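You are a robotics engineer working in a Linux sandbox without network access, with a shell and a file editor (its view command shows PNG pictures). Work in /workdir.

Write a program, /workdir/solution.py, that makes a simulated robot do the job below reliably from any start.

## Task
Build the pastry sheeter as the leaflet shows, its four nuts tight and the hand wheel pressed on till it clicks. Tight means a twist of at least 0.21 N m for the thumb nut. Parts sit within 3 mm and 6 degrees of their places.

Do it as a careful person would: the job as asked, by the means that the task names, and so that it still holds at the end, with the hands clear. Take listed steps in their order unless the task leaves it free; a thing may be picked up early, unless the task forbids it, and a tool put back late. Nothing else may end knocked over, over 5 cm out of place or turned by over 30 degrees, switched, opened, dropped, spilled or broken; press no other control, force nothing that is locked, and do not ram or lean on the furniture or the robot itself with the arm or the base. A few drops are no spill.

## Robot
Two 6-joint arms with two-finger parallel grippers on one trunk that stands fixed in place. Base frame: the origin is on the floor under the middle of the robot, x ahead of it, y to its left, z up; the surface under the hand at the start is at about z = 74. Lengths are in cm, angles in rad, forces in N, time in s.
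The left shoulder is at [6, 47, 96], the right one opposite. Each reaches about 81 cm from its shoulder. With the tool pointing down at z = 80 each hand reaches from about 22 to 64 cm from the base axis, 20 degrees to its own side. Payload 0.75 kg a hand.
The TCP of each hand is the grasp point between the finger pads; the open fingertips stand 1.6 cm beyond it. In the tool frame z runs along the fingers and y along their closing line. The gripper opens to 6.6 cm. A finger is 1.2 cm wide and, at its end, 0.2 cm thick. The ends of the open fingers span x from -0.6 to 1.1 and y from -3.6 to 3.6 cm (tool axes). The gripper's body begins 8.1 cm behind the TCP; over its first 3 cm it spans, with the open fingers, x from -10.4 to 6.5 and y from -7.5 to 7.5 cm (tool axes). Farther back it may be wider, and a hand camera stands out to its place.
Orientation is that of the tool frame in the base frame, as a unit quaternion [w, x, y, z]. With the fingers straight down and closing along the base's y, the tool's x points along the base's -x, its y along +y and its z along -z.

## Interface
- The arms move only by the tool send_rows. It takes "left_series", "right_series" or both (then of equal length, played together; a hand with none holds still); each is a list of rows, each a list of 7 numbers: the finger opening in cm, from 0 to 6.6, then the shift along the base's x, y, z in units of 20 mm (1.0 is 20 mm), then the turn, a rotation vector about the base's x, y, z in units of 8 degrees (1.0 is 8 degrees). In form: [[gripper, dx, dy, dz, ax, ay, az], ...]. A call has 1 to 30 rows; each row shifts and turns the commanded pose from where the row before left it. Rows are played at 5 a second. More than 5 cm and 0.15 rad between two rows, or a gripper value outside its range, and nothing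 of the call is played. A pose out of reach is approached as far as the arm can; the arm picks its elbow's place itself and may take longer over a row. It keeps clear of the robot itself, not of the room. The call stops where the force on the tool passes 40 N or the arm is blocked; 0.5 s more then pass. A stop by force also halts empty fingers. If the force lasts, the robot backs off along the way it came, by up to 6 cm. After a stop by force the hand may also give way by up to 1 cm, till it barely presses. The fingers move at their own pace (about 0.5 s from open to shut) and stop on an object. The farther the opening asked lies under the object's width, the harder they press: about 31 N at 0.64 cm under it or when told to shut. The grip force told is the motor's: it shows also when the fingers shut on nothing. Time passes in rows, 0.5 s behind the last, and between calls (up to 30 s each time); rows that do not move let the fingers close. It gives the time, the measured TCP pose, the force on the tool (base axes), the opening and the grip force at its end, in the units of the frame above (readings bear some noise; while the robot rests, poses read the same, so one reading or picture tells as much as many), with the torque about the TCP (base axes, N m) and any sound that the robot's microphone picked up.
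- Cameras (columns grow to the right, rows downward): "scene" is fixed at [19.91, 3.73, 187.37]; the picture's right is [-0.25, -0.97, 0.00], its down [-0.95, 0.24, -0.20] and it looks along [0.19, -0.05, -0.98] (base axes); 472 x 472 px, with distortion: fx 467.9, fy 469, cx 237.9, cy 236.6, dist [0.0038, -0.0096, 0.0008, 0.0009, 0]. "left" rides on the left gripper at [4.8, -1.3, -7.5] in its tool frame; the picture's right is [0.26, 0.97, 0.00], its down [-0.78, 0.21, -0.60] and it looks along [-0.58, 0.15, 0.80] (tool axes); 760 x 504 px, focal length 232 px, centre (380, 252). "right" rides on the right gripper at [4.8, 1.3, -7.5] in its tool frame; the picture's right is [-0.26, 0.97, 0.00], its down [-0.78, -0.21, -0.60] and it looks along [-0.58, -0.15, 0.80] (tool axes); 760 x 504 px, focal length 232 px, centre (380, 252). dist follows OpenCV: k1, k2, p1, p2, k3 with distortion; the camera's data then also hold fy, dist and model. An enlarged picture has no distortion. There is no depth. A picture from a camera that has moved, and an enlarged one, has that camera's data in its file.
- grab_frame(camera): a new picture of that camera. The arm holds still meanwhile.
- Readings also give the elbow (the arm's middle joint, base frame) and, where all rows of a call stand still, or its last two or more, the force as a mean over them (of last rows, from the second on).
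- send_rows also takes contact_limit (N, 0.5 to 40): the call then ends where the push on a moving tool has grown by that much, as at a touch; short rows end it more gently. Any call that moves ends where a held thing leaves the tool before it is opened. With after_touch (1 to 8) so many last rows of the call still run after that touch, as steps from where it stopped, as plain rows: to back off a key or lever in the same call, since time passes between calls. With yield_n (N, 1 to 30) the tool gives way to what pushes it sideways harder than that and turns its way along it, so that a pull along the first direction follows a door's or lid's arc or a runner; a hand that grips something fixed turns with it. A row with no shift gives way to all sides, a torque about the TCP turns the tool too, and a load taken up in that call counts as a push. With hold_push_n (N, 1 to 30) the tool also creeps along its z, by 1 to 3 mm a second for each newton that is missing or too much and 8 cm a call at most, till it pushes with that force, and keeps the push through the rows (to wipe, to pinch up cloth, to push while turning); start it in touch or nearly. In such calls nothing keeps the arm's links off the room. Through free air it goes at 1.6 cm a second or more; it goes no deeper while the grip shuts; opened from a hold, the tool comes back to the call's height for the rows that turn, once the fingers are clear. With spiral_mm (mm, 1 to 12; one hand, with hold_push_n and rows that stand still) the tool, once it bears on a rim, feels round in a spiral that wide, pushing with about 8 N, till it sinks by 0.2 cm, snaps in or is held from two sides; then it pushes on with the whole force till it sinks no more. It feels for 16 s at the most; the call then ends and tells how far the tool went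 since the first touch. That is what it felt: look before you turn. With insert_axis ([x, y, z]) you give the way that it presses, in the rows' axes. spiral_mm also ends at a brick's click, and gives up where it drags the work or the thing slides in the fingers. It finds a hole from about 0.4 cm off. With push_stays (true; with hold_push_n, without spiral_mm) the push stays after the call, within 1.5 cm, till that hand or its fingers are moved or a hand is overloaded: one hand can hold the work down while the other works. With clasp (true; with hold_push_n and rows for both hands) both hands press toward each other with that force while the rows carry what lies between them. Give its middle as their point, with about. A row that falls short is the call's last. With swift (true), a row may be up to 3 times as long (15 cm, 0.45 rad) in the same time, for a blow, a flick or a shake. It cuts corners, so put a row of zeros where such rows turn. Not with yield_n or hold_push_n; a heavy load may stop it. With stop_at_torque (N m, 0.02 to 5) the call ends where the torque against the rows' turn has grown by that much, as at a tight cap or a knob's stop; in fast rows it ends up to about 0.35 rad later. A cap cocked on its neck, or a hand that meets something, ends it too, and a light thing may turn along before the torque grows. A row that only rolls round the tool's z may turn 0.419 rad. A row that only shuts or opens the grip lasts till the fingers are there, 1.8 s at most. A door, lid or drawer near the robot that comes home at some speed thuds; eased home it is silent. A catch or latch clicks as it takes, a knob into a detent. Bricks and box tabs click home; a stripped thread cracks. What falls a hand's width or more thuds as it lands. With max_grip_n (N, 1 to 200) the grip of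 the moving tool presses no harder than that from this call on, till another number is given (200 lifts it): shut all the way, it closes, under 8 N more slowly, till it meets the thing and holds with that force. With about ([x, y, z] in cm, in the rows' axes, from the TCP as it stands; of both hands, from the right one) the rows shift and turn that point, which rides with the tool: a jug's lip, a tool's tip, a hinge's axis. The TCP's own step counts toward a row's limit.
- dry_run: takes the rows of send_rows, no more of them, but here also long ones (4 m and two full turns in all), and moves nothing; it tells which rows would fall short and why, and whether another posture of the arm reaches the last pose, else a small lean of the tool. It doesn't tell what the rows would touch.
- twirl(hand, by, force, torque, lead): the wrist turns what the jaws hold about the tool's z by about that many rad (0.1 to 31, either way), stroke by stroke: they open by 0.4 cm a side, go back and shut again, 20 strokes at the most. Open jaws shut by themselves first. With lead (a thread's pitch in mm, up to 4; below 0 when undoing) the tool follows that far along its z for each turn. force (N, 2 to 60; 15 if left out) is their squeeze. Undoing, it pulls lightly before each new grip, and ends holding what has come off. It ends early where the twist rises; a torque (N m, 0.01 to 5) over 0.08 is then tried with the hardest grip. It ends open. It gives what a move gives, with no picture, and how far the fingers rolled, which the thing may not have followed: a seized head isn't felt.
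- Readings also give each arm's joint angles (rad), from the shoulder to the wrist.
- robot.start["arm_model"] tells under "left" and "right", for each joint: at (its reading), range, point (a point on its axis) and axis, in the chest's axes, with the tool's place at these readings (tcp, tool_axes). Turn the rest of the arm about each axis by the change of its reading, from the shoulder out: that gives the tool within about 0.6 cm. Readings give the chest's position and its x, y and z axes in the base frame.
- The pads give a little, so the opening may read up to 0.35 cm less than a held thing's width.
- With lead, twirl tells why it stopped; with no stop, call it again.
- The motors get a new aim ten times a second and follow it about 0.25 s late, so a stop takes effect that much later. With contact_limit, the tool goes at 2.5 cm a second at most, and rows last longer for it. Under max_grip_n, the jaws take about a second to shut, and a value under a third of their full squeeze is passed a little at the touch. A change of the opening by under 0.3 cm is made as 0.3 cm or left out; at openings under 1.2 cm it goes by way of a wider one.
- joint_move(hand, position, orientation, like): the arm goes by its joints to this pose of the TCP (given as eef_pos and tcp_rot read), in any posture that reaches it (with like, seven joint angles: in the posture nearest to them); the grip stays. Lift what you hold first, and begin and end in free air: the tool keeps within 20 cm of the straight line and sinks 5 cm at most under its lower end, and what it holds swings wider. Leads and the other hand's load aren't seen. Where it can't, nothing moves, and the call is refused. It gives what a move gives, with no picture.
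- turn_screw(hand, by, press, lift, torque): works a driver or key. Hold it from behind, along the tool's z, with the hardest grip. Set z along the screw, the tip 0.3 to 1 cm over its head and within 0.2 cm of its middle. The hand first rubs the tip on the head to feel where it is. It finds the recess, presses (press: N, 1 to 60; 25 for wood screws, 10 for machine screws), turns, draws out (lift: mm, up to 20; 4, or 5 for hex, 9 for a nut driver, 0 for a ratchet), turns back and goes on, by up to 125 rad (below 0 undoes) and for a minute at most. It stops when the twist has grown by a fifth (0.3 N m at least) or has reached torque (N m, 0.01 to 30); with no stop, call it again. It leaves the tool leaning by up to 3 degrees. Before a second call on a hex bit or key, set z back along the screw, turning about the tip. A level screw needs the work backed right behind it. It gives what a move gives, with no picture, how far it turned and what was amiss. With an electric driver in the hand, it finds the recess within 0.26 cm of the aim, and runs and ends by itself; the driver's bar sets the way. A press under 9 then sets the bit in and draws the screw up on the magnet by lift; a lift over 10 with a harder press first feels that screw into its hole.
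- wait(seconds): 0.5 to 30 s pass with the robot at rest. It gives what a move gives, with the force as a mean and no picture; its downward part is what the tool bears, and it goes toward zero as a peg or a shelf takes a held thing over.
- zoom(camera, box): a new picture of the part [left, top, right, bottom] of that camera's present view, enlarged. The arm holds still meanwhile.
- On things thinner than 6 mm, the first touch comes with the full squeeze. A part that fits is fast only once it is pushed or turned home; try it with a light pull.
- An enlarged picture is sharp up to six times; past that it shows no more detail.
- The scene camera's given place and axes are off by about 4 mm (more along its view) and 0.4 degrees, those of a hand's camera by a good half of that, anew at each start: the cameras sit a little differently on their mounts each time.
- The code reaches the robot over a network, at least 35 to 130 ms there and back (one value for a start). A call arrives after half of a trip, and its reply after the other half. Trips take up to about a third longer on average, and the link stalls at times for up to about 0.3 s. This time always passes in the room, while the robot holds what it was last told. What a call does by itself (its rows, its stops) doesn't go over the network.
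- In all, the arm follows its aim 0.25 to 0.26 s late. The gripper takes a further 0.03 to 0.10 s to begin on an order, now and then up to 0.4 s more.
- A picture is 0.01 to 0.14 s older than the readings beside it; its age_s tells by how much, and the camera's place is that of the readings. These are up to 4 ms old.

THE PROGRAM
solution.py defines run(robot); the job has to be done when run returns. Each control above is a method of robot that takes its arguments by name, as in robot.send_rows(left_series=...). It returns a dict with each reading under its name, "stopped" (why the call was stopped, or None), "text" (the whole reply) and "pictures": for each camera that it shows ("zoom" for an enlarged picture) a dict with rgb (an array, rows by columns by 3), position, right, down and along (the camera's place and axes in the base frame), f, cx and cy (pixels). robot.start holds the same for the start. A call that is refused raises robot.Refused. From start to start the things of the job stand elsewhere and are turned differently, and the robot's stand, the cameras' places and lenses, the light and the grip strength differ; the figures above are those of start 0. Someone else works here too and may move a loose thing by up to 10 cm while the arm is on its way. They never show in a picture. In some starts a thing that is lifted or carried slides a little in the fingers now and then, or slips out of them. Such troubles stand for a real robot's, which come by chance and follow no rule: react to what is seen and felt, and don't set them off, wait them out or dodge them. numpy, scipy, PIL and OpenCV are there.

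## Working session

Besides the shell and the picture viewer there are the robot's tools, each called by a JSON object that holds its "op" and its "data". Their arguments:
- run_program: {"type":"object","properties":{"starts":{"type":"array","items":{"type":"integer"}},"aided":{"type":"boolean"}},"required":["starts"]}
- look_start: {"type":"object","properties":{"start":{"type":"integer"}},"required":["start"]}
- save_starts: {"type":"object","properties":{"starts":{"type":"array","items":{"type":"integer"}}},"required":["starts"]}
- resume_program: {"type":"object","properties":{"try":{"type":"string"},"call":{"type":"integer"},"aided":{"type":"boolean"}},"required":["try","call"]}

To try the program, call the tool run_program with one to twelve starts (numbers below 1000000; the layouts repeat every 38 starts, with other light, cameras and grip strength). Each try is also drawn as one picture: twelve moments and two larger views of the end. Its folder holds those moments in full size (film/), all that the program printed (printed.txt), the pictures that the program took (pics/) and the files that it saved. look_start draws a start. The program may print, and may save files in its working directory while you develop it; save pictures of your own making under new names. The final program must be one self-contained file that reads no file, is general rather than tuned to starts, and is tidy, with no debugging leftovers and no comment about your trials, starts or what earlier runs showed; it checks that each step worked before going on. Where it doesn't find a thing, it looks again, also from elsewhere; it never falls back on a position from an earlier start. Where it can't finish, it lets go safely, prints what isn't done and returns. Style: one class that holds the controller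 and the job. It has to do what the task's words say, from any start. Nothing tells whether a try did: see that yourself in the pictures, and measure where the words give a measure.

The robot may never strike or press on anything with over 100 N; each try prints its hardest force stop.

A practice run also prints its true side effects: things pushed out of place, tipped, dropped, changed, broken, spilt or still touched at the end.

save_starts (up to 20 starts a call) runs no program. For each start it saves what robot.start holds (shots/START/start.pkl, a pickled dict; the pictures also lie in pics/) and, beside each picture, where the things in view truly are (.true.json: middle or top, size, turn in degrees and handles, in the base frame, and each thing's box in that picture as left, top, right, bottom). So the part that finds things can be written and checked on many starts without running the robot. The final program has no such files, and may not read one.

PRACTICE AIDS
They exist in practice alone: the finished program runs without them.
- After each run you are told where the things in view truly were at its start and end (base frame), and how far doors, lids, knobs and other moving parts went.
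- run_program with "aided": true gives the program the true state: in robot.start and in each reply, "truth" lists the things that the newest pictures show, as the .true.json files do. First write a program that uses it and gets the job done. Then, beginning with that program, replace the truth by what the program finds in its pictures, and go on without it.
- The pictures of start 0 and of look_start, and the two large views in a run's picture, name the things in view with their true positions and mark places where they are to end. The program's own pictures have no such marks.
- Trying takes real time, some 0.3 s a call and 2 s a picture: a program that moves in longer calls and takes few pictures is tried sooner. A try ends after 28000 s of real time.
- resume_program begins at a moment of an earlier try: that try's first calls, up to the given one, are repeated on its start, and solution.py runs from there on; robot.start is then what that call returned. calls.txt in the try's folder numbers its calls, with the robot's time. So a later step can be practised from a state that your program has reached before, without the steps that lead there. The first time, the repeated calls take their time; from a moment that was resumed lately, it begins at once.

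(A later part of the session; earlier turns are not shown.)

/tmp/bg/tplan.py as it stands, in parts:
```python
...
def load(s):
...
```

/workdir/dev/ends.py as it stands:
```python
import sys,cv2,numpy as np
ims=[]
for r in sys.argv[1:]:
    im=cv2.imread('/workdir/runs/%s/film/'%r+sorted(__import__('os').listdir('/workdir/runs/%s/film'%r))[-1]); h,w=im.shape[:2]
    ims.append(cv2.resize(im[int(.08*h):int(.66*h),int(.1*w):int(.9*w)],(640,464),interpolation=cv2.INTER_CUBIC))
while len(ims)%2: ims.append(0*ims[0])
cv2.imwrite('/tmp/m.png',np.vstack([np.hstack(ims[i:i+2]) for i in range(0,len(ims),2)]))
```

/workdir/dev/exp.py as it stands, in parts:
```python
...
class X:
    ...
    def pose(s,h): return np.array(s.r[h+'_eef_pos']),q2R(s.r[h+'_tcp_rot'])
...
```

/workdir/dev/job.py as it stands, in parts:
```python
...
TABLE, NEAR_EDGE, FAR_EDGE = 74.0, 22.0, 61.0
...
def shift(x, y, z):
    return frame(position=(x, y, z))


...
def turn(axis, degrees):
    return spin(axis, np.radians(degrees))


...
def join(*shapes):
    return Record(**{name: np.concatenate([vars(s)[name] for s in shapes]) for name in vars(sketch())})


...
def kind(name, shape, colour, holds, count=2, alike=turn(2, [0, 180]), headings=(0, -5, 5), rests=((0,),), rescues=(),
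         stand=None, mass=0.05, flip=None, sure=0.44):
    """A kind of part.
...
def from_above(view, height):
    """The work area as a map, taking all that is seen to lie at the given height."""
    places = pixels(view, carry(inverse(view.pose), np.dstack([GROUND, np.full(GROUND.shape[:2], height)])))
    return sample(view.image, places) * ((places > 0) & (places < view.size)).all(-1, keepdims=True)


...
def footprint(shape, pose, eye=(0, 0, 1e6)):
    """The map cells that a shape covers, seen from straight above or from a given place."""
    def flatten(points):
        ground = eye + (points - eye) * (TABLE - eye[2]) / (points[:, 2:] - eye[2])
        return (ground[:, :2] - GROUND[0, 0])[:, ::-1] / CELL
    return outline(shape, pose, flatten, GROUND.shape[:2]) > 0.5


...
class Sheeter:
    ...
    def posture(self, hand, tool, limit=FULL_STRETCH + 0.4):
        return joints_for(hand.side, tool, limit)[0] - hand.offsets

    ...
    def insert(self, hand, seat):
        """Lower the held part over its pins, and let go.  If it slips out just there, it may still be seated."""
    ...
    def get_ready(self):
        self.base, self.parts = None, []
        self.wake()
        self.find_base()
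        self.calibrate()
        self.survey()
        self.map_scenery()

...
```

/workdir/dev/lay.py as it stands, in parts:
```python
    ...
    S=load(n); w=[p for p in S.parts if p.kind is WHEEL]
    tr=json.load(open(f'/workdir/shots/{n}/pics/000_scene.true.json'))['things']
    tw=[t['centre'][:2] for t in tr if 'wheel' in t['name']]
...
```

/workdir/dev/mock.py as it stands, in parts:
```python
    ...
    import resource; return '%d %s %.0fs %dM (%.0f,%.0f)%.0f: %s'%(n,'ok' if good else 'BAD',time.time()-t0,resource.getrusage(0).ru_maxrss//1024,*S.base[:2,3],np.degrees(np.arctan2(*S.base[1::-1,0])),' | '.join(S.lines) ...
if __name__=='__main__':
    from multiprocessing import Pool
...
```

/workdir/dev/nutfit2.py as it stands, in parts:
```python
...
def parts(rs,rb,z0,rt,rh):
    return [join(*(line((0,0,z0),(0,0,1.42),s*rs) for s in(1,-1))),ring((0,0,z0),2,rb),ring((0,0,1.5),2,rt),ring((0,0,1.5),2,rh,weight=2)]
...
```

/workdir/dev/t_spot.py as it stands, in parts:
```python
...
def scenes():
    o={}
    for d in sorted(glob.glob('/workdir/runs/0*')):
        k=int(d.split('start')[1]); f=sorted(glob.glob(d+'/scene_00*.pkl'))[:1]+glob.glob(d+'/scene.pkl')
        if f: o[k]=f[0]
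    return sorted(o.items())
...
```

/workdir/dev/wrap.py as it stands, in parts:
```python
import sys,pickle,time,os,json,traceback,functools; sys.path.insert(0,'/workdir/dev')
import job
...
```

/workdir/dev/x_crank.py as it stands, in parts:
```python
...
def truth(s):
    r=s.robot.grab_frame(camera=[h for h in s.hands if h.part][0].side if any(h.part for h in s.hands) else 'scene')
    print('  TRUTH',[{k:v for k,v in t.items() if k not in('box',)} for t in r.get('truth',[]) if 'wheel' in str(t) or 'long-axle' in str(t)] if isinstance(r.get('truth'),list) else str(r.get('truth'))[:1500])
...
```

View /workdir/runs/062_start669094/film.png

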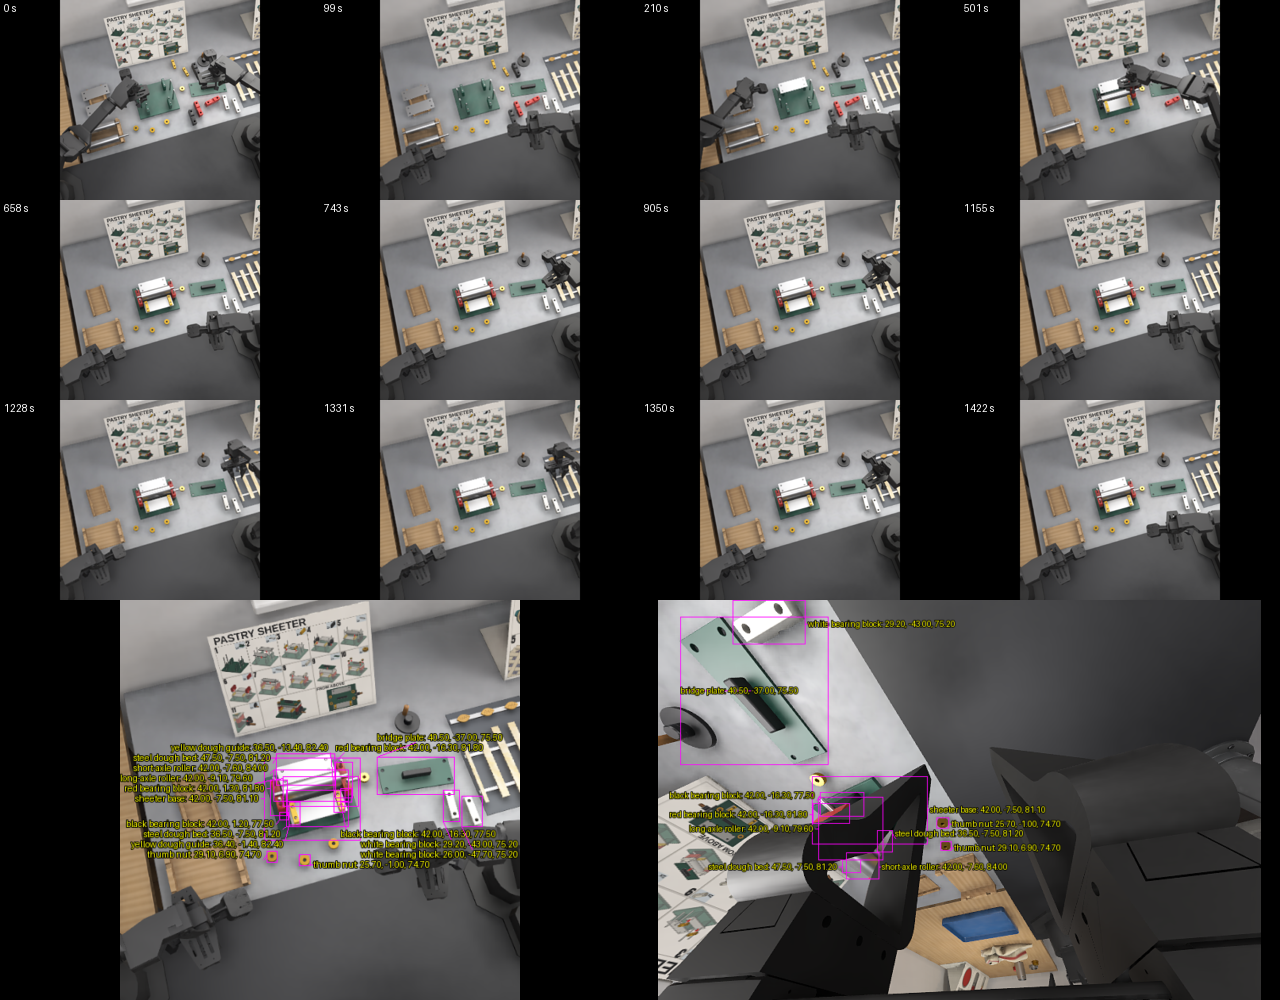

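```bash
cd /workdir; sed -n '/^def from_above/,$p' src/c_vision.py; ls runs/062_start669094/pics | grep "scene.png" | sort -n | tr '\n' ' '
```

```text
def from_above(view, height):
    """The work area as a map, taking all that is seen to lie at the given height."""
    places = pixels(view, carry(inverse(view.pose), np.dstack([GROUND, np.full(GROUND.shape[:2], height)])))
    return sample(view.image, places) * ((places > 0) & (places < view.size)).all(-1, keepdims=True)


def colours(image, table):
    """How much each pixel looks like each material, from 0 to 1, judged against the table's colour."""
    ratio = np.log((image + 4) / (table + 4))
    light, red, blue = ratio.mean(-1), ratio[..., 0] - ratio[..., 1], ratio[..., 2] - ratio[..., 1]
    grey = np.interp(np.hypot(red, blue), (0.15, 0.3), (1, 0))
    return {"red": np.interp(red - np.maximum(-blue, 0), (0.1, 0.35), (0, 1)),
            "yellow": np.interp(-blue - np.maximum(red, 0), (0.1, 0.35), (0, 1)),
            "green": np.interp(-red, (0.08, 0.22), (0, 1)),
            "black": grey * np.interp(light, (-0.55, -0.2), (1, 0)),
            "white": grey * np.interp(light, (-0.8, -0.4, 0.15), (0, 0.5, 1)),
            "steel": grey * np.interp(light, (-1.4, -0.8), (0, 1)),
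            "wood": np.interp(np.minimum(red, -blue), (0.04, 0.14), (0, 1)) * np.interp(red, (0.6, 0.8), (1, 0)),
            "table": grey * np.interp(light, (-0.65, -0.45, 0.3, 0.45), (0, 1, 1, 0))}


def outline(shape, pose, flatten, size):
    """A mask of what a shape covers; flatten takes points in the room to the mask's columns and rows."""
    mask = np.zeros(size, np.uint8)
    corners = np.rint(16 * flatten(carry(pose, shape.corners))).astype(np.int32)
    for polygon in corners.reshape(-1, 16, 2):
        cv2.fillConvexPoly(mask, cv2.convexHull(polygon), 255, cv2.LINE_AA, 4)
    return mask.astype(np.float32) / 255


def footprint(shape, pose, eye=(0, 0, 1e6)):
    """The map cells that a shape covers, seen from straight above or from a given place."""
    def flatten(points):
        ground = eye + (points - eye) * (TABLE - eye[2]) / (points[:, 2:] - eye[2])
        return (ground[:, :2] - GROUND[0, 0])[:, ::-1] / CELL
    return outline(shape, pose, flatten, GROUND.shape[:2]) > 0.5


def filled_in(view, shape, other_view, other_shape):
    """A view in which what a shape hides is taken from a second view of the same camera, with its own shape."""
    shades = [outline(body, inverse(view.pose), lambda points: pixels(view, points), view.size[::-1])
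              for body in (shape, other_shape)]
    share = cv2.GaussianBlur(np.float32(cv2.GaussianBlur(shades[0] - shades[1], (0, 0), 15) > 0.1), (0, 0), 5)
    rgb = view.rgb + share[..., None] * (other_view.rgb - view.rgb)
    return make_view(rgb, view.focal, view.centre + 0.5, view.pose)


def silhouette_kernels(shape, holes, pose, ray, level, half):
    """Weights for both edge layers, its own colour, the colour round it and its holes, of a shape seen along a ray."""
    mask, spots = (outline(body, pose, lambda p: (p - (p[:, 2:] - level) * ray / ray[2])[:, 1::-1] / CELL + half,
                           (2 * half + 1,) * 2) for body in (shape, holes))
    soft = cv2.GaussianBlur(mask, (0, 0), 1.2)
    gx, gy = cv2.Sobel(soft, -1, 1, 0), cv2.Sobel(soft, -1, 0, 1)
    slope = np.hypot(gx, gy) + 1e-6
    rim = cv2.dilate(mask, np.ones((7, 7))) - mask
    return ((gx * gx - gy * gy) / slope / slope.sum(), 2 * gx * gy / slope / slope.sum(),
            0.5 * mask / mask.sum() - 0.15 * rim / rim.sum(), 0.4 * rim / rim.sum(),
            spots / max(spots.sum(), 1) * float(pose[2, 2] > 0.9))


def on_stand(part, pose):
    return part.stand is not None and abs(pose[2, 3] - TABLE - part.stances[0][2, 3]) < 0.5


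def likely_places(view, part, rest, table, free):
    """Poses at which a part's silhouette and colour match the map, the best first."""
    body = sketch(planes=part.shape.planes[:1], corners=part.shape.corners[:16])
    corners = carry(rest, body.corners)
    level, extent = corners[:, 2].mean(), length(corners[:, :2], axis=1).max()
    image = from_above(view, level)
    strength, angle = edge_directions(image, 1.5 * view.noise)
    looks = colours(image, table)
    light = image.mean(-1) + 4
    dark_spots = 1 - light / cv2.morphologyEx(light, cv2.MORPH_CLOSE, np.ones((7, 7)))
    layers = np.float32([strength * np.cos(2 * angle), strength * np.sin(2 * angle), looks[part.colour],
                         looks["wood" if on_stand(part, rest) else "table"], dark_spots])
    holes = join(sketch(), *(rod((x, 0, 0), 2, 0.4, (2.3, 2.4)) for x in (2.8, -2.8) if part is WHITE))
    half = int((extent + np.ptp(corners[:, 2])) / CELL) + 5
    layers = np.pad(layers, ((0, 0), (half, half), (half, half)))
    yaws = [0.0] if (part is NUT or part is WHEEL) and abs(rest[2, 2]) > 0.9 else np.arange(0, np.pi, 0.6 / extent)
    best, heading = np.zeros(free.shape), np.zeros(free.shape)
    rows, columns = 155, 150
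    for i, j in product(range(0, free.shape[0], rows), range(0, free.shape[1], columns)):
        patch = np.s_[i:i + rows, j:j + columns]
        around = layers[:, i:i + rows + 2 * half, j:j + columns + 2 * half]
        if not (around[2, half:-half, half:-half] * free[patch] > 0.5).any():
            continue
        ray = np.r_[GROUND[patch].mean((0, 1)), level] - view.pose[:3, 3]
        for yaw in yaws:
            kernels = silhouette_kernels(body, holes, spin(2, yaw) @ rest, ray, level, half)
            score = sum(cv2.matchTemplate(layer, kernel, cv2.TM_CCORR) for layer, kernel in zip(around, kernels))
            heading[patch][score > best[patch]] = yaw
            best[patch] = np.maximum(best[patch], score)
    best *= free
    tops = np.argwhere((best >= cv2.dilate(best, np.ones((11, 11)))) & (best > 0.45))
    return [shift(*GROUND[i, j], 0) @ spin(2, heading[i, j]) @ rest
            for i, j in sorted(tops, key=lambda cell: -best[tuple(cell)])]


def colour_match(view, part, pose, tone, ground):
    """How well a part shows its own colour, and one of the ground's colours round it; tone is the table's."""
    corners = part.shape.corners[:16]
    middle = corners.mean(0)
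    spokes = np.r_[corners, (corners + np.roll(corners, 1, 0)) / 2, (corners + np.roll(corners, 8, 0)) / 2] - middle
    inner = (middle + spokes * np.linspace(0.3, 0.8, 4)[:, None, None]).reshape(-1, 3)
    outer = middle + spokes + 1.2 * spokes / length(spokes, axis=1, keepdims=True)
    shares = []
    for points, names in ((inner, [part.colour]), (outer, ground)):
        points = carry(inverse(view.pose) @ pose, points)
        shown = in_sight(view, points)
        looks = colours(sample(view.image, pixels(view, points)[None]), tone)
        shares.append(np.max([looks[name][0] for name in names], 0)[shown].sum() / max(shown.sum(), 1))
    return np.interp(shares[0], (0.1, 0.7), (0.3, 1)) * np.interp(shares[1], (0.1, 0.55), (0.5, 1))


def poses_round(pose, degrees):
    """The pose turned about the upright through its own origin."""
    return shift(*pose[:3, 3]) @ turn(2, list(degrees)) @ frame(pose[:3, :3])


def recognise(view, part, pose, table, span=0.8, headings=(0,)):
    """Fit a part that rests near a pose; the score counts both its edges and its colour."""
    found = locate(view, part.shape, poses_round(pose, headings), span, ON_TABLE, tries=3)
    ground = ["table"] if not on_stand(part, pose) else ["table", "wood"] if part is BED else ["wood"]
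    found.score *= colour_match(view, part, found.pose, table[cell_of(pose[:3, 3])], ground)
    return found


def height_map(world):
    heights = np.full(GROUND.shape[:2], TABLE, np.float32)
    for corners in sorted(world.corners.reshape(-1, 16, 3), key=lambda corners: corners[:, 2].max()):
        cv2.fillConvexPoly(heights, cv2.convexHull(np.int32(np.c_[cell_of(corners)[::-1]])), corners[:, 2].max())
    return heights


def resting_poses(part, centre, radius, heights):
    """Poses round a point in which a part would lie on, or lean against, whatever stands there."""
    ticks = np.arange(-radius, radius + 0.1, 1.5)
    spots = centre[:2] + [spot for spot in product(ticks, ticks) if length(spot) < radius + 1]
    rolls, pitches = np.mgrid[-48:49:8, -48:49:8].reshape(2, -1)
    tilts, middle, poses = np.hypot(rolls, pitches), part.shape.corners[:16].mean(0), []
    for stance, heading in product(part.stances[bool(part.stand):], range(0, 180 if len(part.alike) == 2 else 360, 12)):
        leaning = turn(2, heading) @ turn(1, pitches) @ turn(0, rolls) @ frame(stance[:3, :3]) @ shift(*-middle)
        dots = carry(leaning, filled(part.shape)[::2])
        for spot in spots:
            levels = (heights[cell_of(dots[..., :2] + spot)] - dots[..., 2]).max(1)
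            steady = levels[tilts == 0] <= levels[tilts < 12].min()
            lowest = np.argmin(levels + (1 if steady else 0.008) * tilts)
            poses.append(shift(*spot, levels[lowest]) @ leaning[lowest])
    return poses


def tell_apart(view, part, found):
    """The pose of a fit, or that of its look-alike if this explains more of the picture."""
    if part.flip is None:
        return found.pose
    fits = [fit(view, part.shape, pose, doubt(1, 0.1), (3,)) for pose in (found.pose, found.pose @ part.flip)]
    return max(fits, key=lambda other: (other.score - 0.45 * found.score) * other.amount).pose


def find(view, part, rest, count, table, free):
    """Fits of a kind of part on the map's free cells, the best first and none overlapping another."""
    fits = [recognise(view, part, pose, table, 1.2, part.headings)
            for pose in likely_places(view, part, rest, table, free)[:2 * count + 6]]
    free, chosen = free.copy(), []
    for found in sorted(fits, key=lambda found: -found.score):
        mask = footprint(part.shape, found.pose)
        if found.score > 0.25 and mask.any() and free[mask].mean() > 0.8:
            free[mask] = False
            chosen.append(found)
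    return chosen[:count]


def stub_evidence(view, pose):
    """How much the picture looks like an axle where a roller's long stub would be; over 1 if there is one."""
    grid = np.array(list(product(np.linspace(10.5, 12.4, 12), np.linspace(-1.1, 1.1, 15), (0,))))
    strip = sample(view.image, pixels(view, carry(inverse(view.pose) @ pose, grid)).reshape(12, 15, 2))
    return length(np.diff(np.median(np.log(strip + 10), 0), axis=0), axis=1).sum()


def counter_top(view):
    """Maps of the table's colour and of the cells that show bare table."""
    image = from_above(view, TABLE)
    middle = (np.abs(GROUND - (45, -8)) < (15, 42)).all(-1) & image.any(-1)
    typical = np.median(image[middle], 0) if middle.any() else np.full(3, 128.0)
    smooth = (colours(image, typical)["steel"] > 0.5) & (edge_directions(image, 1.5 * view.noise)[0] < 0.45)
    _, labels = cv2.connectedComponents(cv2.erode(smooth.astype(np.uint8), np.ones((3, 3))), connectivity=4)
    sizes = np.bincount(labels[middle], minlength=labels.max() + 1)
    sizes[0] = 0
    bare = sizes[labels] > 0.15 * sizes.max()
    known = np.float32(np.dstack([image, np.ones(bare.shape)]) * bare[..., None])
    spread = cv2.GaussianBlur(known, (0, 0), 10) + 0.05 * cv2.GaussianBlur(known, (0, 0), 40) + 1e-4 * np.r_[typical, 1]
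    return np.float32(spread[..., :3] / spread[..., 3:]), bare
000_scene.png 008_scene.png 018_scene.png 031_scene.png 088_scene.png 098_scene.png 111_scene.png 464_scene.png 474_scene.png 486_scene.png 509_scene.png 519_scene.png 531_scene.png 551_scene.png 561_scene.png 573_scene.png 589_scene.png 599_scene.png 611_scene.png 659_scene.png 669_scene.png 681_scene.png 738_scene.png 748_scene.png 760_scene.png 800_scene.png 810_scene.png 822_scene.png 862_scene.png 872_scene.png 884_scene.png 923_scene.png 933_scene.png 945_scene.png 969_scene.png 979_scene.png 991_scene.png 
```

```bash
cd /workdir; export OMP_NUM_THREADS=1 OPENBLAS_NUM_THREADS=1; head -c 700 runs/062_start669094/pics/089_zoom.json; echo; ls runs/062_start669094/pics | grep -E "^(000|008|088|098)_"; head -c 500 runs/062_start669094/pics/088_scene.json; echo; grep -n "def load" -A14 dev/tplan.py | cut -c1-200; ls shots | wc -l
```

```text
{"position": [-7.91, 4.06, 211.34], "right": [-0.2767, -0.9609, 0.0], "down": [-0.9038, 0.2603, -0.3396], "along": [0.3264, -0.094, -0.9406], "f": 1798.9, "cx": 679.9, "cy": 675.1, "age_s": 0.089}
000_left.json
000_left.png
000_right.json
000_right.png
000_scene.json
000_scene.png
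008_scene.json
008_scene.png
088_scene.json
088_scene.png
098_scene.json
098_scene.png
{"position": [-7.91, 4.06, 211.34], "right": [-0.2767, -0.9609, 0.0], "down": [-0.9038, 0.2603, -0.3396], "along": [0.3264, -0.094, -0.9406], "f": 630.4, "cx": 237.9, "cy": 236.6, "fy": 632.0, "dist": [0.0038, -0.0096, 0.0008, 0.0009, 0], "model": "radial", "age_s": 0.076}
3:def load(s):
4-    import os
5-    f=f'/tmp/lay{s}.pkl'
6-    if not os.path.exists(f):
7-        S=load0(s); pickle.dump((S.base,S.bare,[(KINDS.index(p.kind) if 0 else [k.name for k in KINDS].index(p.kind.name),p.pose) for p in S.parts]),open(f,'wb'))
8-    S=Sheeter(Record(start=pickle.load(open(f'/workdir/shots/{s}/start.pkl','rb')))); S.base,S.bare,P=pickle.load(open(f,'rb'))
9-    S.parts=[Record(kind=KINDS[k],pose=T,seat=None,doubt=0.0,unsure=False) for k,T in P]; S.stands=[(p.kind.stand,p.pose) for p in S.parts if p.kind.stand]
10-    behind=np.abs(GROUND[0,:,1]-S.base[1,3])<25
11-    for h in S.hands: h.far_edge=max(FAR_EDGE,np.percentile((GROUND[...,0]*S.bare).max(0)[behind],10)-2)
12-    S.map_scenery()
13-    for p in S.parts: p.doubt=0.0
14-    return S
15:def load0(s):
16-    st=pickle.load(open(f'/workdir/shots/{s}/start.pkl','rb')); S=Sheeter(Record(start=st))
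17-    tr=json.load(open(f'/workdir/shots/{s}/pics/000_scene.true.json'))['things']
18-    key={'black':BLACK,'red ':RED,'white':WHITE,'long-':LONG_ROLLER,'short':SHORT_ROLLER,'bed':BED,'guide':GUIDE,'bridge':BRIDGE,'nut':NUT,'wheel':WHEEL}
19-    S.base=shift(*tr[0]['centre'][:2],74)@turn(2,tr[0]['yaw'])
20-    for t in tr[1:]:
21-        k=next((v for n,v in key.items() if n in t['name']),None)
22-        if k is None: continue
23-        yaw=t['yaw']+(90 if k.name.endswith(('block','guide','roller')) else 0)
24-        T=shift(*t['centre'][:2],74)@k.stances[0]@turn(2,yaw)
25-        S.parts.append(Record(kind=k,pose=T,seat=None,doubt=0.0,unsure=False))
26-        if k.stand: S.stands.append((k.stand,T))
27-    p=st['pictures']['scene']; v=make_view(cv2.resize(p['rgb'],None,fx=3,fy=3),p['f']*3,(p['cx']*3,p['cy']*3),camera_pose(p))
28-    for f in glob.glob(f'/workdir/runs/0*_start{s}/scene.pkl')[-1:]: v=make_view(*pickle.load(open(f,'rb')))
29-    table,S.bare=counter_top(v)
64
```

```bash
cd /workdir; export OMP_NUM_THREADS=1 OPENBLAS_NUM_THREADS=1; cat > dev/replay.py <<'E'
"""Replays the first survey of a run from its saved pictures: python dev/replay.py RUN_startK ..."""
import sys,json,glob,os,pickle; sys.path.insert(0,'/workdir/dev')
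import job
from job import *
np.set_printoptions(precision=1,suppress=True,linewidth=200)
def pic(p):
    d=json.load(open(p[:-4]+'.json')); d['rgb']=cv2.imread(p)[:,:,::-1].copy(); return d
class Fake:
    def __init__(s,run):
        s.d='/workdir/runs/%s/pics/'%run; s.start=pickle.load(open('/workdir/shots/0/start.pkl','rb')); s.start['pictures']['scene']=pic(s.d+'000_scene.png')
        s.scenes=sorted(int(os.path.basename(f).split('_')[0]) for f in glob.glob(s.d+'*_scene.png'))[1:]
    def grab_frame(s,camera): s.k=s.scenes.pop(0); return {'pictures':{'scene':pic(s.d+'%03d_scene.png'%s.k)}}
    def zoom(s,camera,box): s.k+=1; return {'pictures':{'zoom':pic(s.d+'%03d_zoom.png'%s.k)}}
class Re(Sheeter):
    def joints(s,h): return h.aim.copy() if hasattr(h,'aim') else super().joints(h)
    def travel(s,h,goal,*a): h.aim=s.posture(h,goal)
    def take_command(s,*a): pass
    def overview(s): s.view=super().overview(); return s.view
    def note(s,part,pose,score,stray): super().note(part,pose,score,stray); s.parts[-1].score=score
    def calibrate(s):
        tr=s.truth[0]; base=shift(*tr['centre'][:2],74)@turn(2,tr['yaw'])
        s.scene_error=shift(*(base-s.base)[:3,3]); s.base=base
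        while s.robot.scenes[0]<s.robot.k+25: s.robot.scenes.pop(0)
def ready(run):
    S=Re(Fake(run)); n=int(run.split('start')[1])%38
    S.truth=json.load(open(f'/workdir/shots/{n}/pics/000_scene.true.json'))['things']; S.get_ready(); return S
def report(S,only=None):
    return ' '.join('%s(%.0f,%.0f)%.2f%s'%(p.kind.name[:2],*p.pose[:2,3],p.score,'?%.1f'%p.doubt if p.doubt else '') for p in S.parts if only is None or p.kind is only or p.doubt>2)
if __name__=='__main__':
    for run in sys.argv[1:]:
        S=ready(run); print(run,report(S))
        im=from_above(S.view,TABLE).clip(0,255).astype(np.uint8)[:,:,::-1].copy(); ov=im.copy(); ov[S.scenery]=ov[S.scenery]//2+np.uint8([0,0,110]); ov[S.bare]=ov[S.bare]//2+np.uint8([0,90,0])
        for p in S.parts: cv2.drawContours(im,cv2.findContours(footprint(p.kind.shape,p.pose).astype(np.uint8),0,1)[0],-1,(255,0,255),1)
        cv2.imwrite('/tmp/m.png',np.vstack([im[::-1,::-1],ov[::-1,::-1]]))
E
python dev/replay.py 062_start669094
```

```text
062_start669094 br(41,-37)0.75 do(46,23)0.75 do(55,23)0.70 sh(34,24)0.48?0.3 lo(26,24)0.43?1.4 ha(57,-40)0.73 re(30,-28)0.77 re(32,-36)0.76 bl(52,-34)0.74 bl(26,-23)0.71 wh(26,-48)0.73 wh(29,-43)0.70 do(53,-28)0.81 do(59,-23)0.74 th(44,-23)0.85 th(26,-1)0.81 th(28,-10)0.81 th(29,7)0.80
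```

View /tmp/m.png

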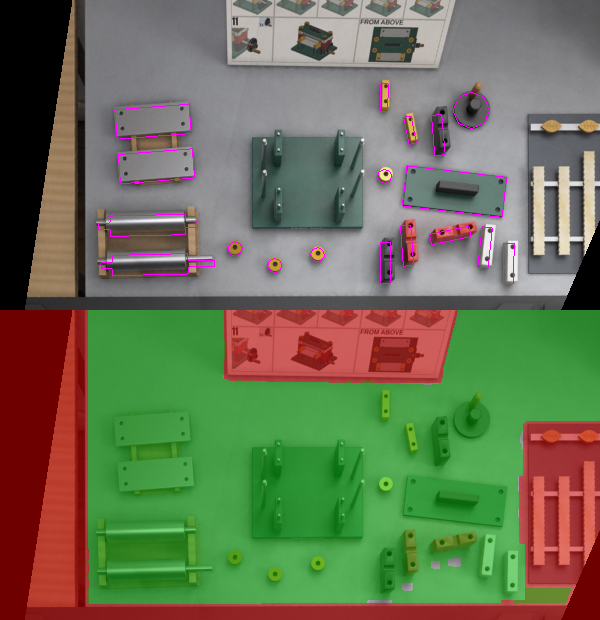

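```bash
cd /workdir; python - <<'E'
import glob,cv2,os,json,numpy as np
d='runs/062_start669094/pics/'
fs=sorted(glob.glob(d+'*_zoom.png'),key=lambda p:int(os.path.basename(p).split('_')[0]))
sel=[(f,json.load(open(f[:-4]+'.json'))) for f in fs if 452<=int(os.path.basename(f).split('_')[0])<=660]
sel=[(f,j) for f,j in sel if j['position'][2]<150]
print([(os.path.basename(f)[:3],np.round(j['position']).astype(int).tolist()) for f,j in sel])
ims=[cv2.putText(cv2.resize(cv2.imread(f),(400,265)),os.path.basename(f)[:3],(4,16),0,.5,(0,0,255)) for f,j in sel[:6]]
cv2.imwrite('/tmp/m.png',np.vstack([np.hstack(ims[i:i+3]) for i in range(0,6,3)]))
E
sed -n '/^def make_view/,/^def from_above/p' src/c_vision.py | grep -v '^$' | head -150
```

```text
[('452', [26, -47, 89]), ('454', [27, -41, 89]), ('456', [28, -42, 89]), ('458', [27, -41, 89]), ('460', [24, -47, 90]), ('498', [26, -47, 89]), ('502', [26, -36, 90]), ('543', [26, -47, 89]), ('547', [28, -36, 90]), ('585', [26, -47, 89]), ('625', [23, -45, 102]), ('629', [22, -48, 102]), ('634', [20, -51, 100]), ('638', [19, -41, 100]), ('642', [35, -52, 100]), ('645', [34, -40, 100]), ('647', [21, -29, 100]), ('649', [35, -27, 99]), ('651', [50, -52, 99]), ('655', [43, -50, 88])]
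def make_view(rgb, focal, centre, pose):
    """A picture ready for measuring.
    Its blockers, in the camera's axes, hide whatever lies behind them; worth is what an edge counts for, by its
    direction, row and column.
    """
    image = cv2.GaussianBlur(rgb.astype(np.float32), (0, 0), 0.9)
    grain = length(image[::3, 2:] - image[::3, :-2], axis=2)
    return Record(rgb=rgb, image=image, focal=focal, centre=np.array(centre) - 0.5, pose=pose, blockers=sketch(),
                  size=np.array(rgb.shape[1::-1]), noise=max(0.25, np.median(grain[grain > 0])), fields={},
                  worth=np.broadcast_to(np.float32(1), (8, *rgb.shape[:2])), hand=None)
def pixels(view, points):
    """Where points, given in the camera's axes, appear."""
    return points[..., :2] / np.maximum(points[..., 2:], 0.1) * view.focal + view.centre
def sample(image, places):
    return cv2.remap(image, places.astype(np.float32), None, cv2.INTER_LINEAR, borderMode=cv2.BORDER_REPLICATE)
def hidden(points, shape):
    """Which points lie behind the shape's solids; both are in the camera's axes."""
    rays = points / length(points, axis=1, keepdims=True)
    middles, radii = shape.bounds[:, :3], shape.bounds[:, 3]
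    point, body = np.nonzero((middles ** 2).sum(1) - np.maximum(rays @ middles.T, 0) ** 2 < radii ** 2)
    planes = shape.planes[body]
    slope = np.einsum("ijk,ik->ij", planes[..., :3], points[point]) + 1e-9
    crossing = -(planes[..., 3] + 0.02) / slope
    enters, leaves = np.where(slope < 0, crossing, 0).max(1), np.where(slope > 0, crossing, 1).min(1)
    behind = np.zeros(len(points), bool)
    behind[point[np.maximum(enters, 0) < np.minimum(leaves, 1)]] = True
    return behind
def in_sight(view, points):
    """Which points, given in the camera's axes, the view shows."""
    places = pixels(view, points)
    return (points[:, 2] > 2) & ((places > 0) & (places < view.size)).all(1) & ~hidden(points, view.blockers)
def visible_edges(view, shape, pose):
    """The edge points of a shape that the view shows, with their pixels and their normals there."""
    local = moved(shape, inverse(view.pose) @ pose)
    sideways = np.cross(local.tangents, -local.points)
    distance = length(sideways, axis=1, keepdims=True) + 1e-9
    sideways /= distance
    radii = local.radii[:, None]
    sine = np.minimum(np.abs(radii) / distance, 1)
    points = (local.points + radii * sideways * np.sqrt(1 - sine ** 2)
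              + np.abs(radii) * sine * np.cross(sideways, local.tangents))
    places, depth = pixels(view, points), np.maximum(points[:, 2:], 0.1)
    along = local.tangents[:, :2] - points[:, :2] * local.tangents[:, 2:] / depth
    foreshortening = length(along, axis=1)
    shown = np.flatnonzero((depth[:, 0] > 2) & (foreshortening > 0.15) & (local.weights > 0)
                           & (places > 3).all(1) & (places < view.size - 4).all(1))
    for blockers in (local, view.blockers):
        shown = shown[~hidden(points[shown], blockers)]
    along = along[shown] / foreshortening[shown, None]
    return Record(points=points[shown], places=places[shown], along=along, normals=along[:, ::-1] * (-1, 1),
                  weights=local.weights[shown], span=0.12 * view.focal * foreshortening[shown] / depth[shown, 0],
                  directions=np.rint(np.arctan2(along[:, 0], -along[:, 1]) / np.pi * 8).astype(int) % 8)
def unexplained(view, world):
    """The view in which the edges of known things count for little."""
    edges, worth = visible_edges(view, world, np.eye(4)), view.worth.copy()
    widths = np.clip(0.4 * view.focal / edges.points[:, 2], 5, 30).astype(int)
    for place, step, width, k in zip(edges.places, edges.along * edges.span[:, None], widths, edges.directions):
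        for layer in (k - 1, k, k - 7):
            cv2.line(worth[layer], np.int32(place - step), np.int32(place + step), 0.25, width)
    return changed(view, worth=worth, fields={})
def edge_peaks(view, edges, reach):
    """Offsets and strengths of the picture's edges across each edge point."""
    steps = np.arange(-reach - 2, reach + 3)
    width = np.linspace(-1, 1, 5)[:, None] * (edges.along * np.clip(edges.span, 0.7, 4)[:, None])[:, None]
    grid = (edges.places[:, None] + steps[:, None] * edges.normals[:, None])[:, :, None] + width[:, None]
    profile = sample(view.image, grid.reshape(len(grid), -1, 2)).reshape(len(grid), -1, 5, 3).mean(2)
    slope = length(profile[:, 2:] - profile[:, :-2], axis=2)
    before, here, after = slope[:, :-2], slope[:, 1:-1], slope[:, 2:]
    peak = (here > before) & (here >= after)
    offsets = steps[2:-2] + np.where(peak, 0.5 * (before - after) / np.minimum(before - 2 * here + after, -1e-6), 0)
    strength = np.where(peak, np.maximum(here - 1.2 * view.noise, 0), 0)
    return offsets, strength / (strength + 4 * view.noise + 3)
def doubt(turns, shifts, axes=np.eye(4)):
    """Weight matrix of a pose known to so many degrees and cm about and along the given axes."""
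    both = np.kron(np.eye(2), axes[:3, :3])
    return both @ np.diag(np.r_[np.radians(turns) * np.ones(3), shifts * np.ones(3)] ** -2.0) @ both.T
def nudged(pose, step):
    """The pose turned about its own origin and shifted, in the room's axes."""
    return frame(to_pose(step)[:3, :3] @ pose[:3, :3], pose[:3, 3] + step[3:])
def step_between(a, b):
    return np.r_[to_vector(b @ inverse(a))[:3], b[:3, 3] - a[:3, 3]]
def fit(view, shape, pose, prior, reaches=(10, 5, 3), expected=None):
    """Draw a shape onto the picture's edges.  The score is the share of its edges that were found."""
    expected = pose if expected is None else expected
    for reach in reaches:
        edges = visible_edges(view, shape, pose)
        if len(edges.points) < 15:
            return Record(pose=expected, score=0.0, seen=0, amount=0.0, weight=prior)
        offsets, strengths = edge_peaks(view, edges, reach)
        x, depth = edges.points, edges.points[:, 2:]
        pull = view.focal / depth * np.c_[edges.normals, -(edges.normals * x[:, :2]).sum(1, keepdims=True) / depth]
        pull = pull @ view.pose[:3, :3].T
        jacobian = np.c_[np.cross(carry(view.pose, x) - pose[:3, 3], pull), pull]
        back, step = step_between(pose, expected), np.zeros(6)
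        for spread in np.geomspace(reach / 2, max(0.8, reach / 6), 6):
            belief = strengths * np.exp(-0.5 * ((offsets - (jacobian @ step)[:, None]) / spread) ** 2)
            total = belief.sum(1)
            weighted = jacobian.T * (0.25 * edges.weights * total / (total + 0.15) / spread ** 2)
            weight = weighted @ jacobian + prior
            step = np.linalg.solve(weight, weighted @ ((belief * offsets).sum(1) / (total + 1e-9)) + prior @ back)
        pose = nudged(pose, step)
    found = (strengths * np.exp(-0.5 * ((offsets - (jacobian @ step)[:, None]) / 1.2) ** 2)).max(1)
    found *= view.worth[(edges.directions, *edges.places.T[::-1].astype(int))]
    return Record(pose=pose, score=np.average(found, weights=edges.weights), seen=len(found),
                  amount=edges.weights.sum(), weight=weight)
def edge_directions(image, noise):
    """Strength (0 to 1) and direction of the edge at each pixel."""
    gx, gy = cv2.Sobel(image, -1, 1, 0, scale=0.25), cv2.Sobel(image, -1, 0, 1, scale=0.25)
    doubled = (gx * gx - gy * gy).sum(2), 2 * (gx * gy).sum(2)
    strength = np.maximum(np.sqrt(np.hypot(*doubled)) - noise, 0)
    return strength / (strength + 4 * noise + 6), 0.5 * np.arctan2(doubled[1], doubled[0])
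def edge_field(view, slack):
    """For each of eight directions, how strong an edge lies within slack pixels."""
    if slack not in view.fields:
        image = cv2.GaussianBlur(view.image, (0, 0), 0.5 + slack / 5) * (1 + slack / 8)
        strength, angle = edge_directions(image, view.noise)
        disc = cv2.getStructuringElement(cv2.MORPH_ELLIPSE, (2 * slack + 1,) * 2)
        layers = (cv2.dilate(view.worth[k] * strength * np.cos(angle - k * np.pi / 8) ** 8, disc) for k in range(8))
        view.fields[slack] = np.stack([cv2.GaussianBlur(layer, (0, 0), 0.3 + slack / 2) for layer in layers])
    return view.fields[slack]
def credit(shape, seen):
    """How much a match counts when only so many of a shape's edge points are seen."""
    return np.interp(seen / len(shape.points), (0.05, 0.35), (0.4, 1))
def fits_near(view, shape, poses, span, prior, plane=np.eye(3)[:2], tries=4, pitch=0.15):
    """Fits of a shape that lies near one of the poses, shifted by up to span within the plane."""
    scale = view.focal / length(view.pose[:3, 3] - poses[0][:3, 3])
    pitch = max(pitch, 3 / scale, span / 20)
    slack = int(np.clip(round(0.6 * pitch * scale), 1, 10))
    field, ticks = edge_field(view, slack), np.arange(-int(span / pitch), int(span / pitch) + 1) * pitch
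    shifts = np.stack(np.meshgrid(ticks, ticks), -1).reshape(-1, 2) @ plane
    guesses = []
    for pose in poses:
        edges = visible_edges(view, shape, pose)
        if len(edges.points) < 15:
            continue
        some = np.linspace(0, len(edges.points) - 1, min(len(edges.points), 240)).astype(int)
        places = np.rint(pixels(view, edges.points[some] + (shifts @ view.pose[:3, :3])[:, None])).astype(int)
        places = np.clip(places, 0, view.size - 1)
        scores = field[edges.directions[some], places[..., 1], places[..., 0]].mean(1).reshape(len(ticks), -1)
        scores *= credit(shape, len(edges.points))
        tops = np.flatnonzero(scores >= cv2.dilate(scores, np.ones((3, 3))))
        guesses += [(scores.flat[k], shift(*shifts[k]) @ pose) for k in tops]
    guesses.sort(key=lambda guess: -guess[0])
    reaches = (5 * slack + 6, 3 * slack + 4, 7, 4, 3)
    return ([fit(view, shape, pose, prior, reaches) for _, pose in guesses[:tries]]
            or [Record(pose=poses[0], score=0.0, seen=0, amount=0.0, weight=prior)])
def best_fit(fits):
    return max(fits, key=lambda found: found.score)
def locate(*arguments, **options):
    return best_fit(fits_near(*arguments, **options))
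```

View /tmp/m.png

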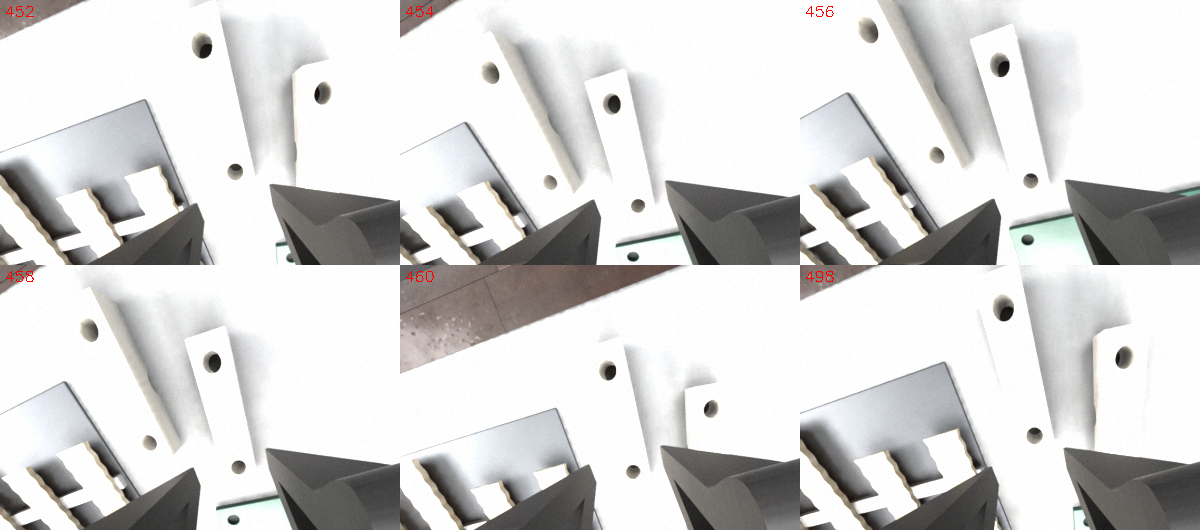

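```bash
cd /workdir && ls && md5sum solution.py dev/job.py dev/final_v1.py && wc -l src/*.py && python dev/ends.py 062_start137206 062_start20640 062_start754526
```

```text
dev
mk.sh
pics
runs
shots
solution.py
src
start0
f529aa2d4de87967853d668319d5d490  solution.py
f529aa2d4de87967853d668319d5d490  dev/job.py
f529aa2d4de87967853d668319d5d490  dev/final_v1.py
   310 src/a_geometry.py
   187 src/b_sheeter.py
   401 src/c_vision.py
   259 src/d_planning.py
   227 src/e_motion.py
   332 src/f_looking.py
   102 src/g_choosing.py
   552 src/h_job.py
  2370 total
```

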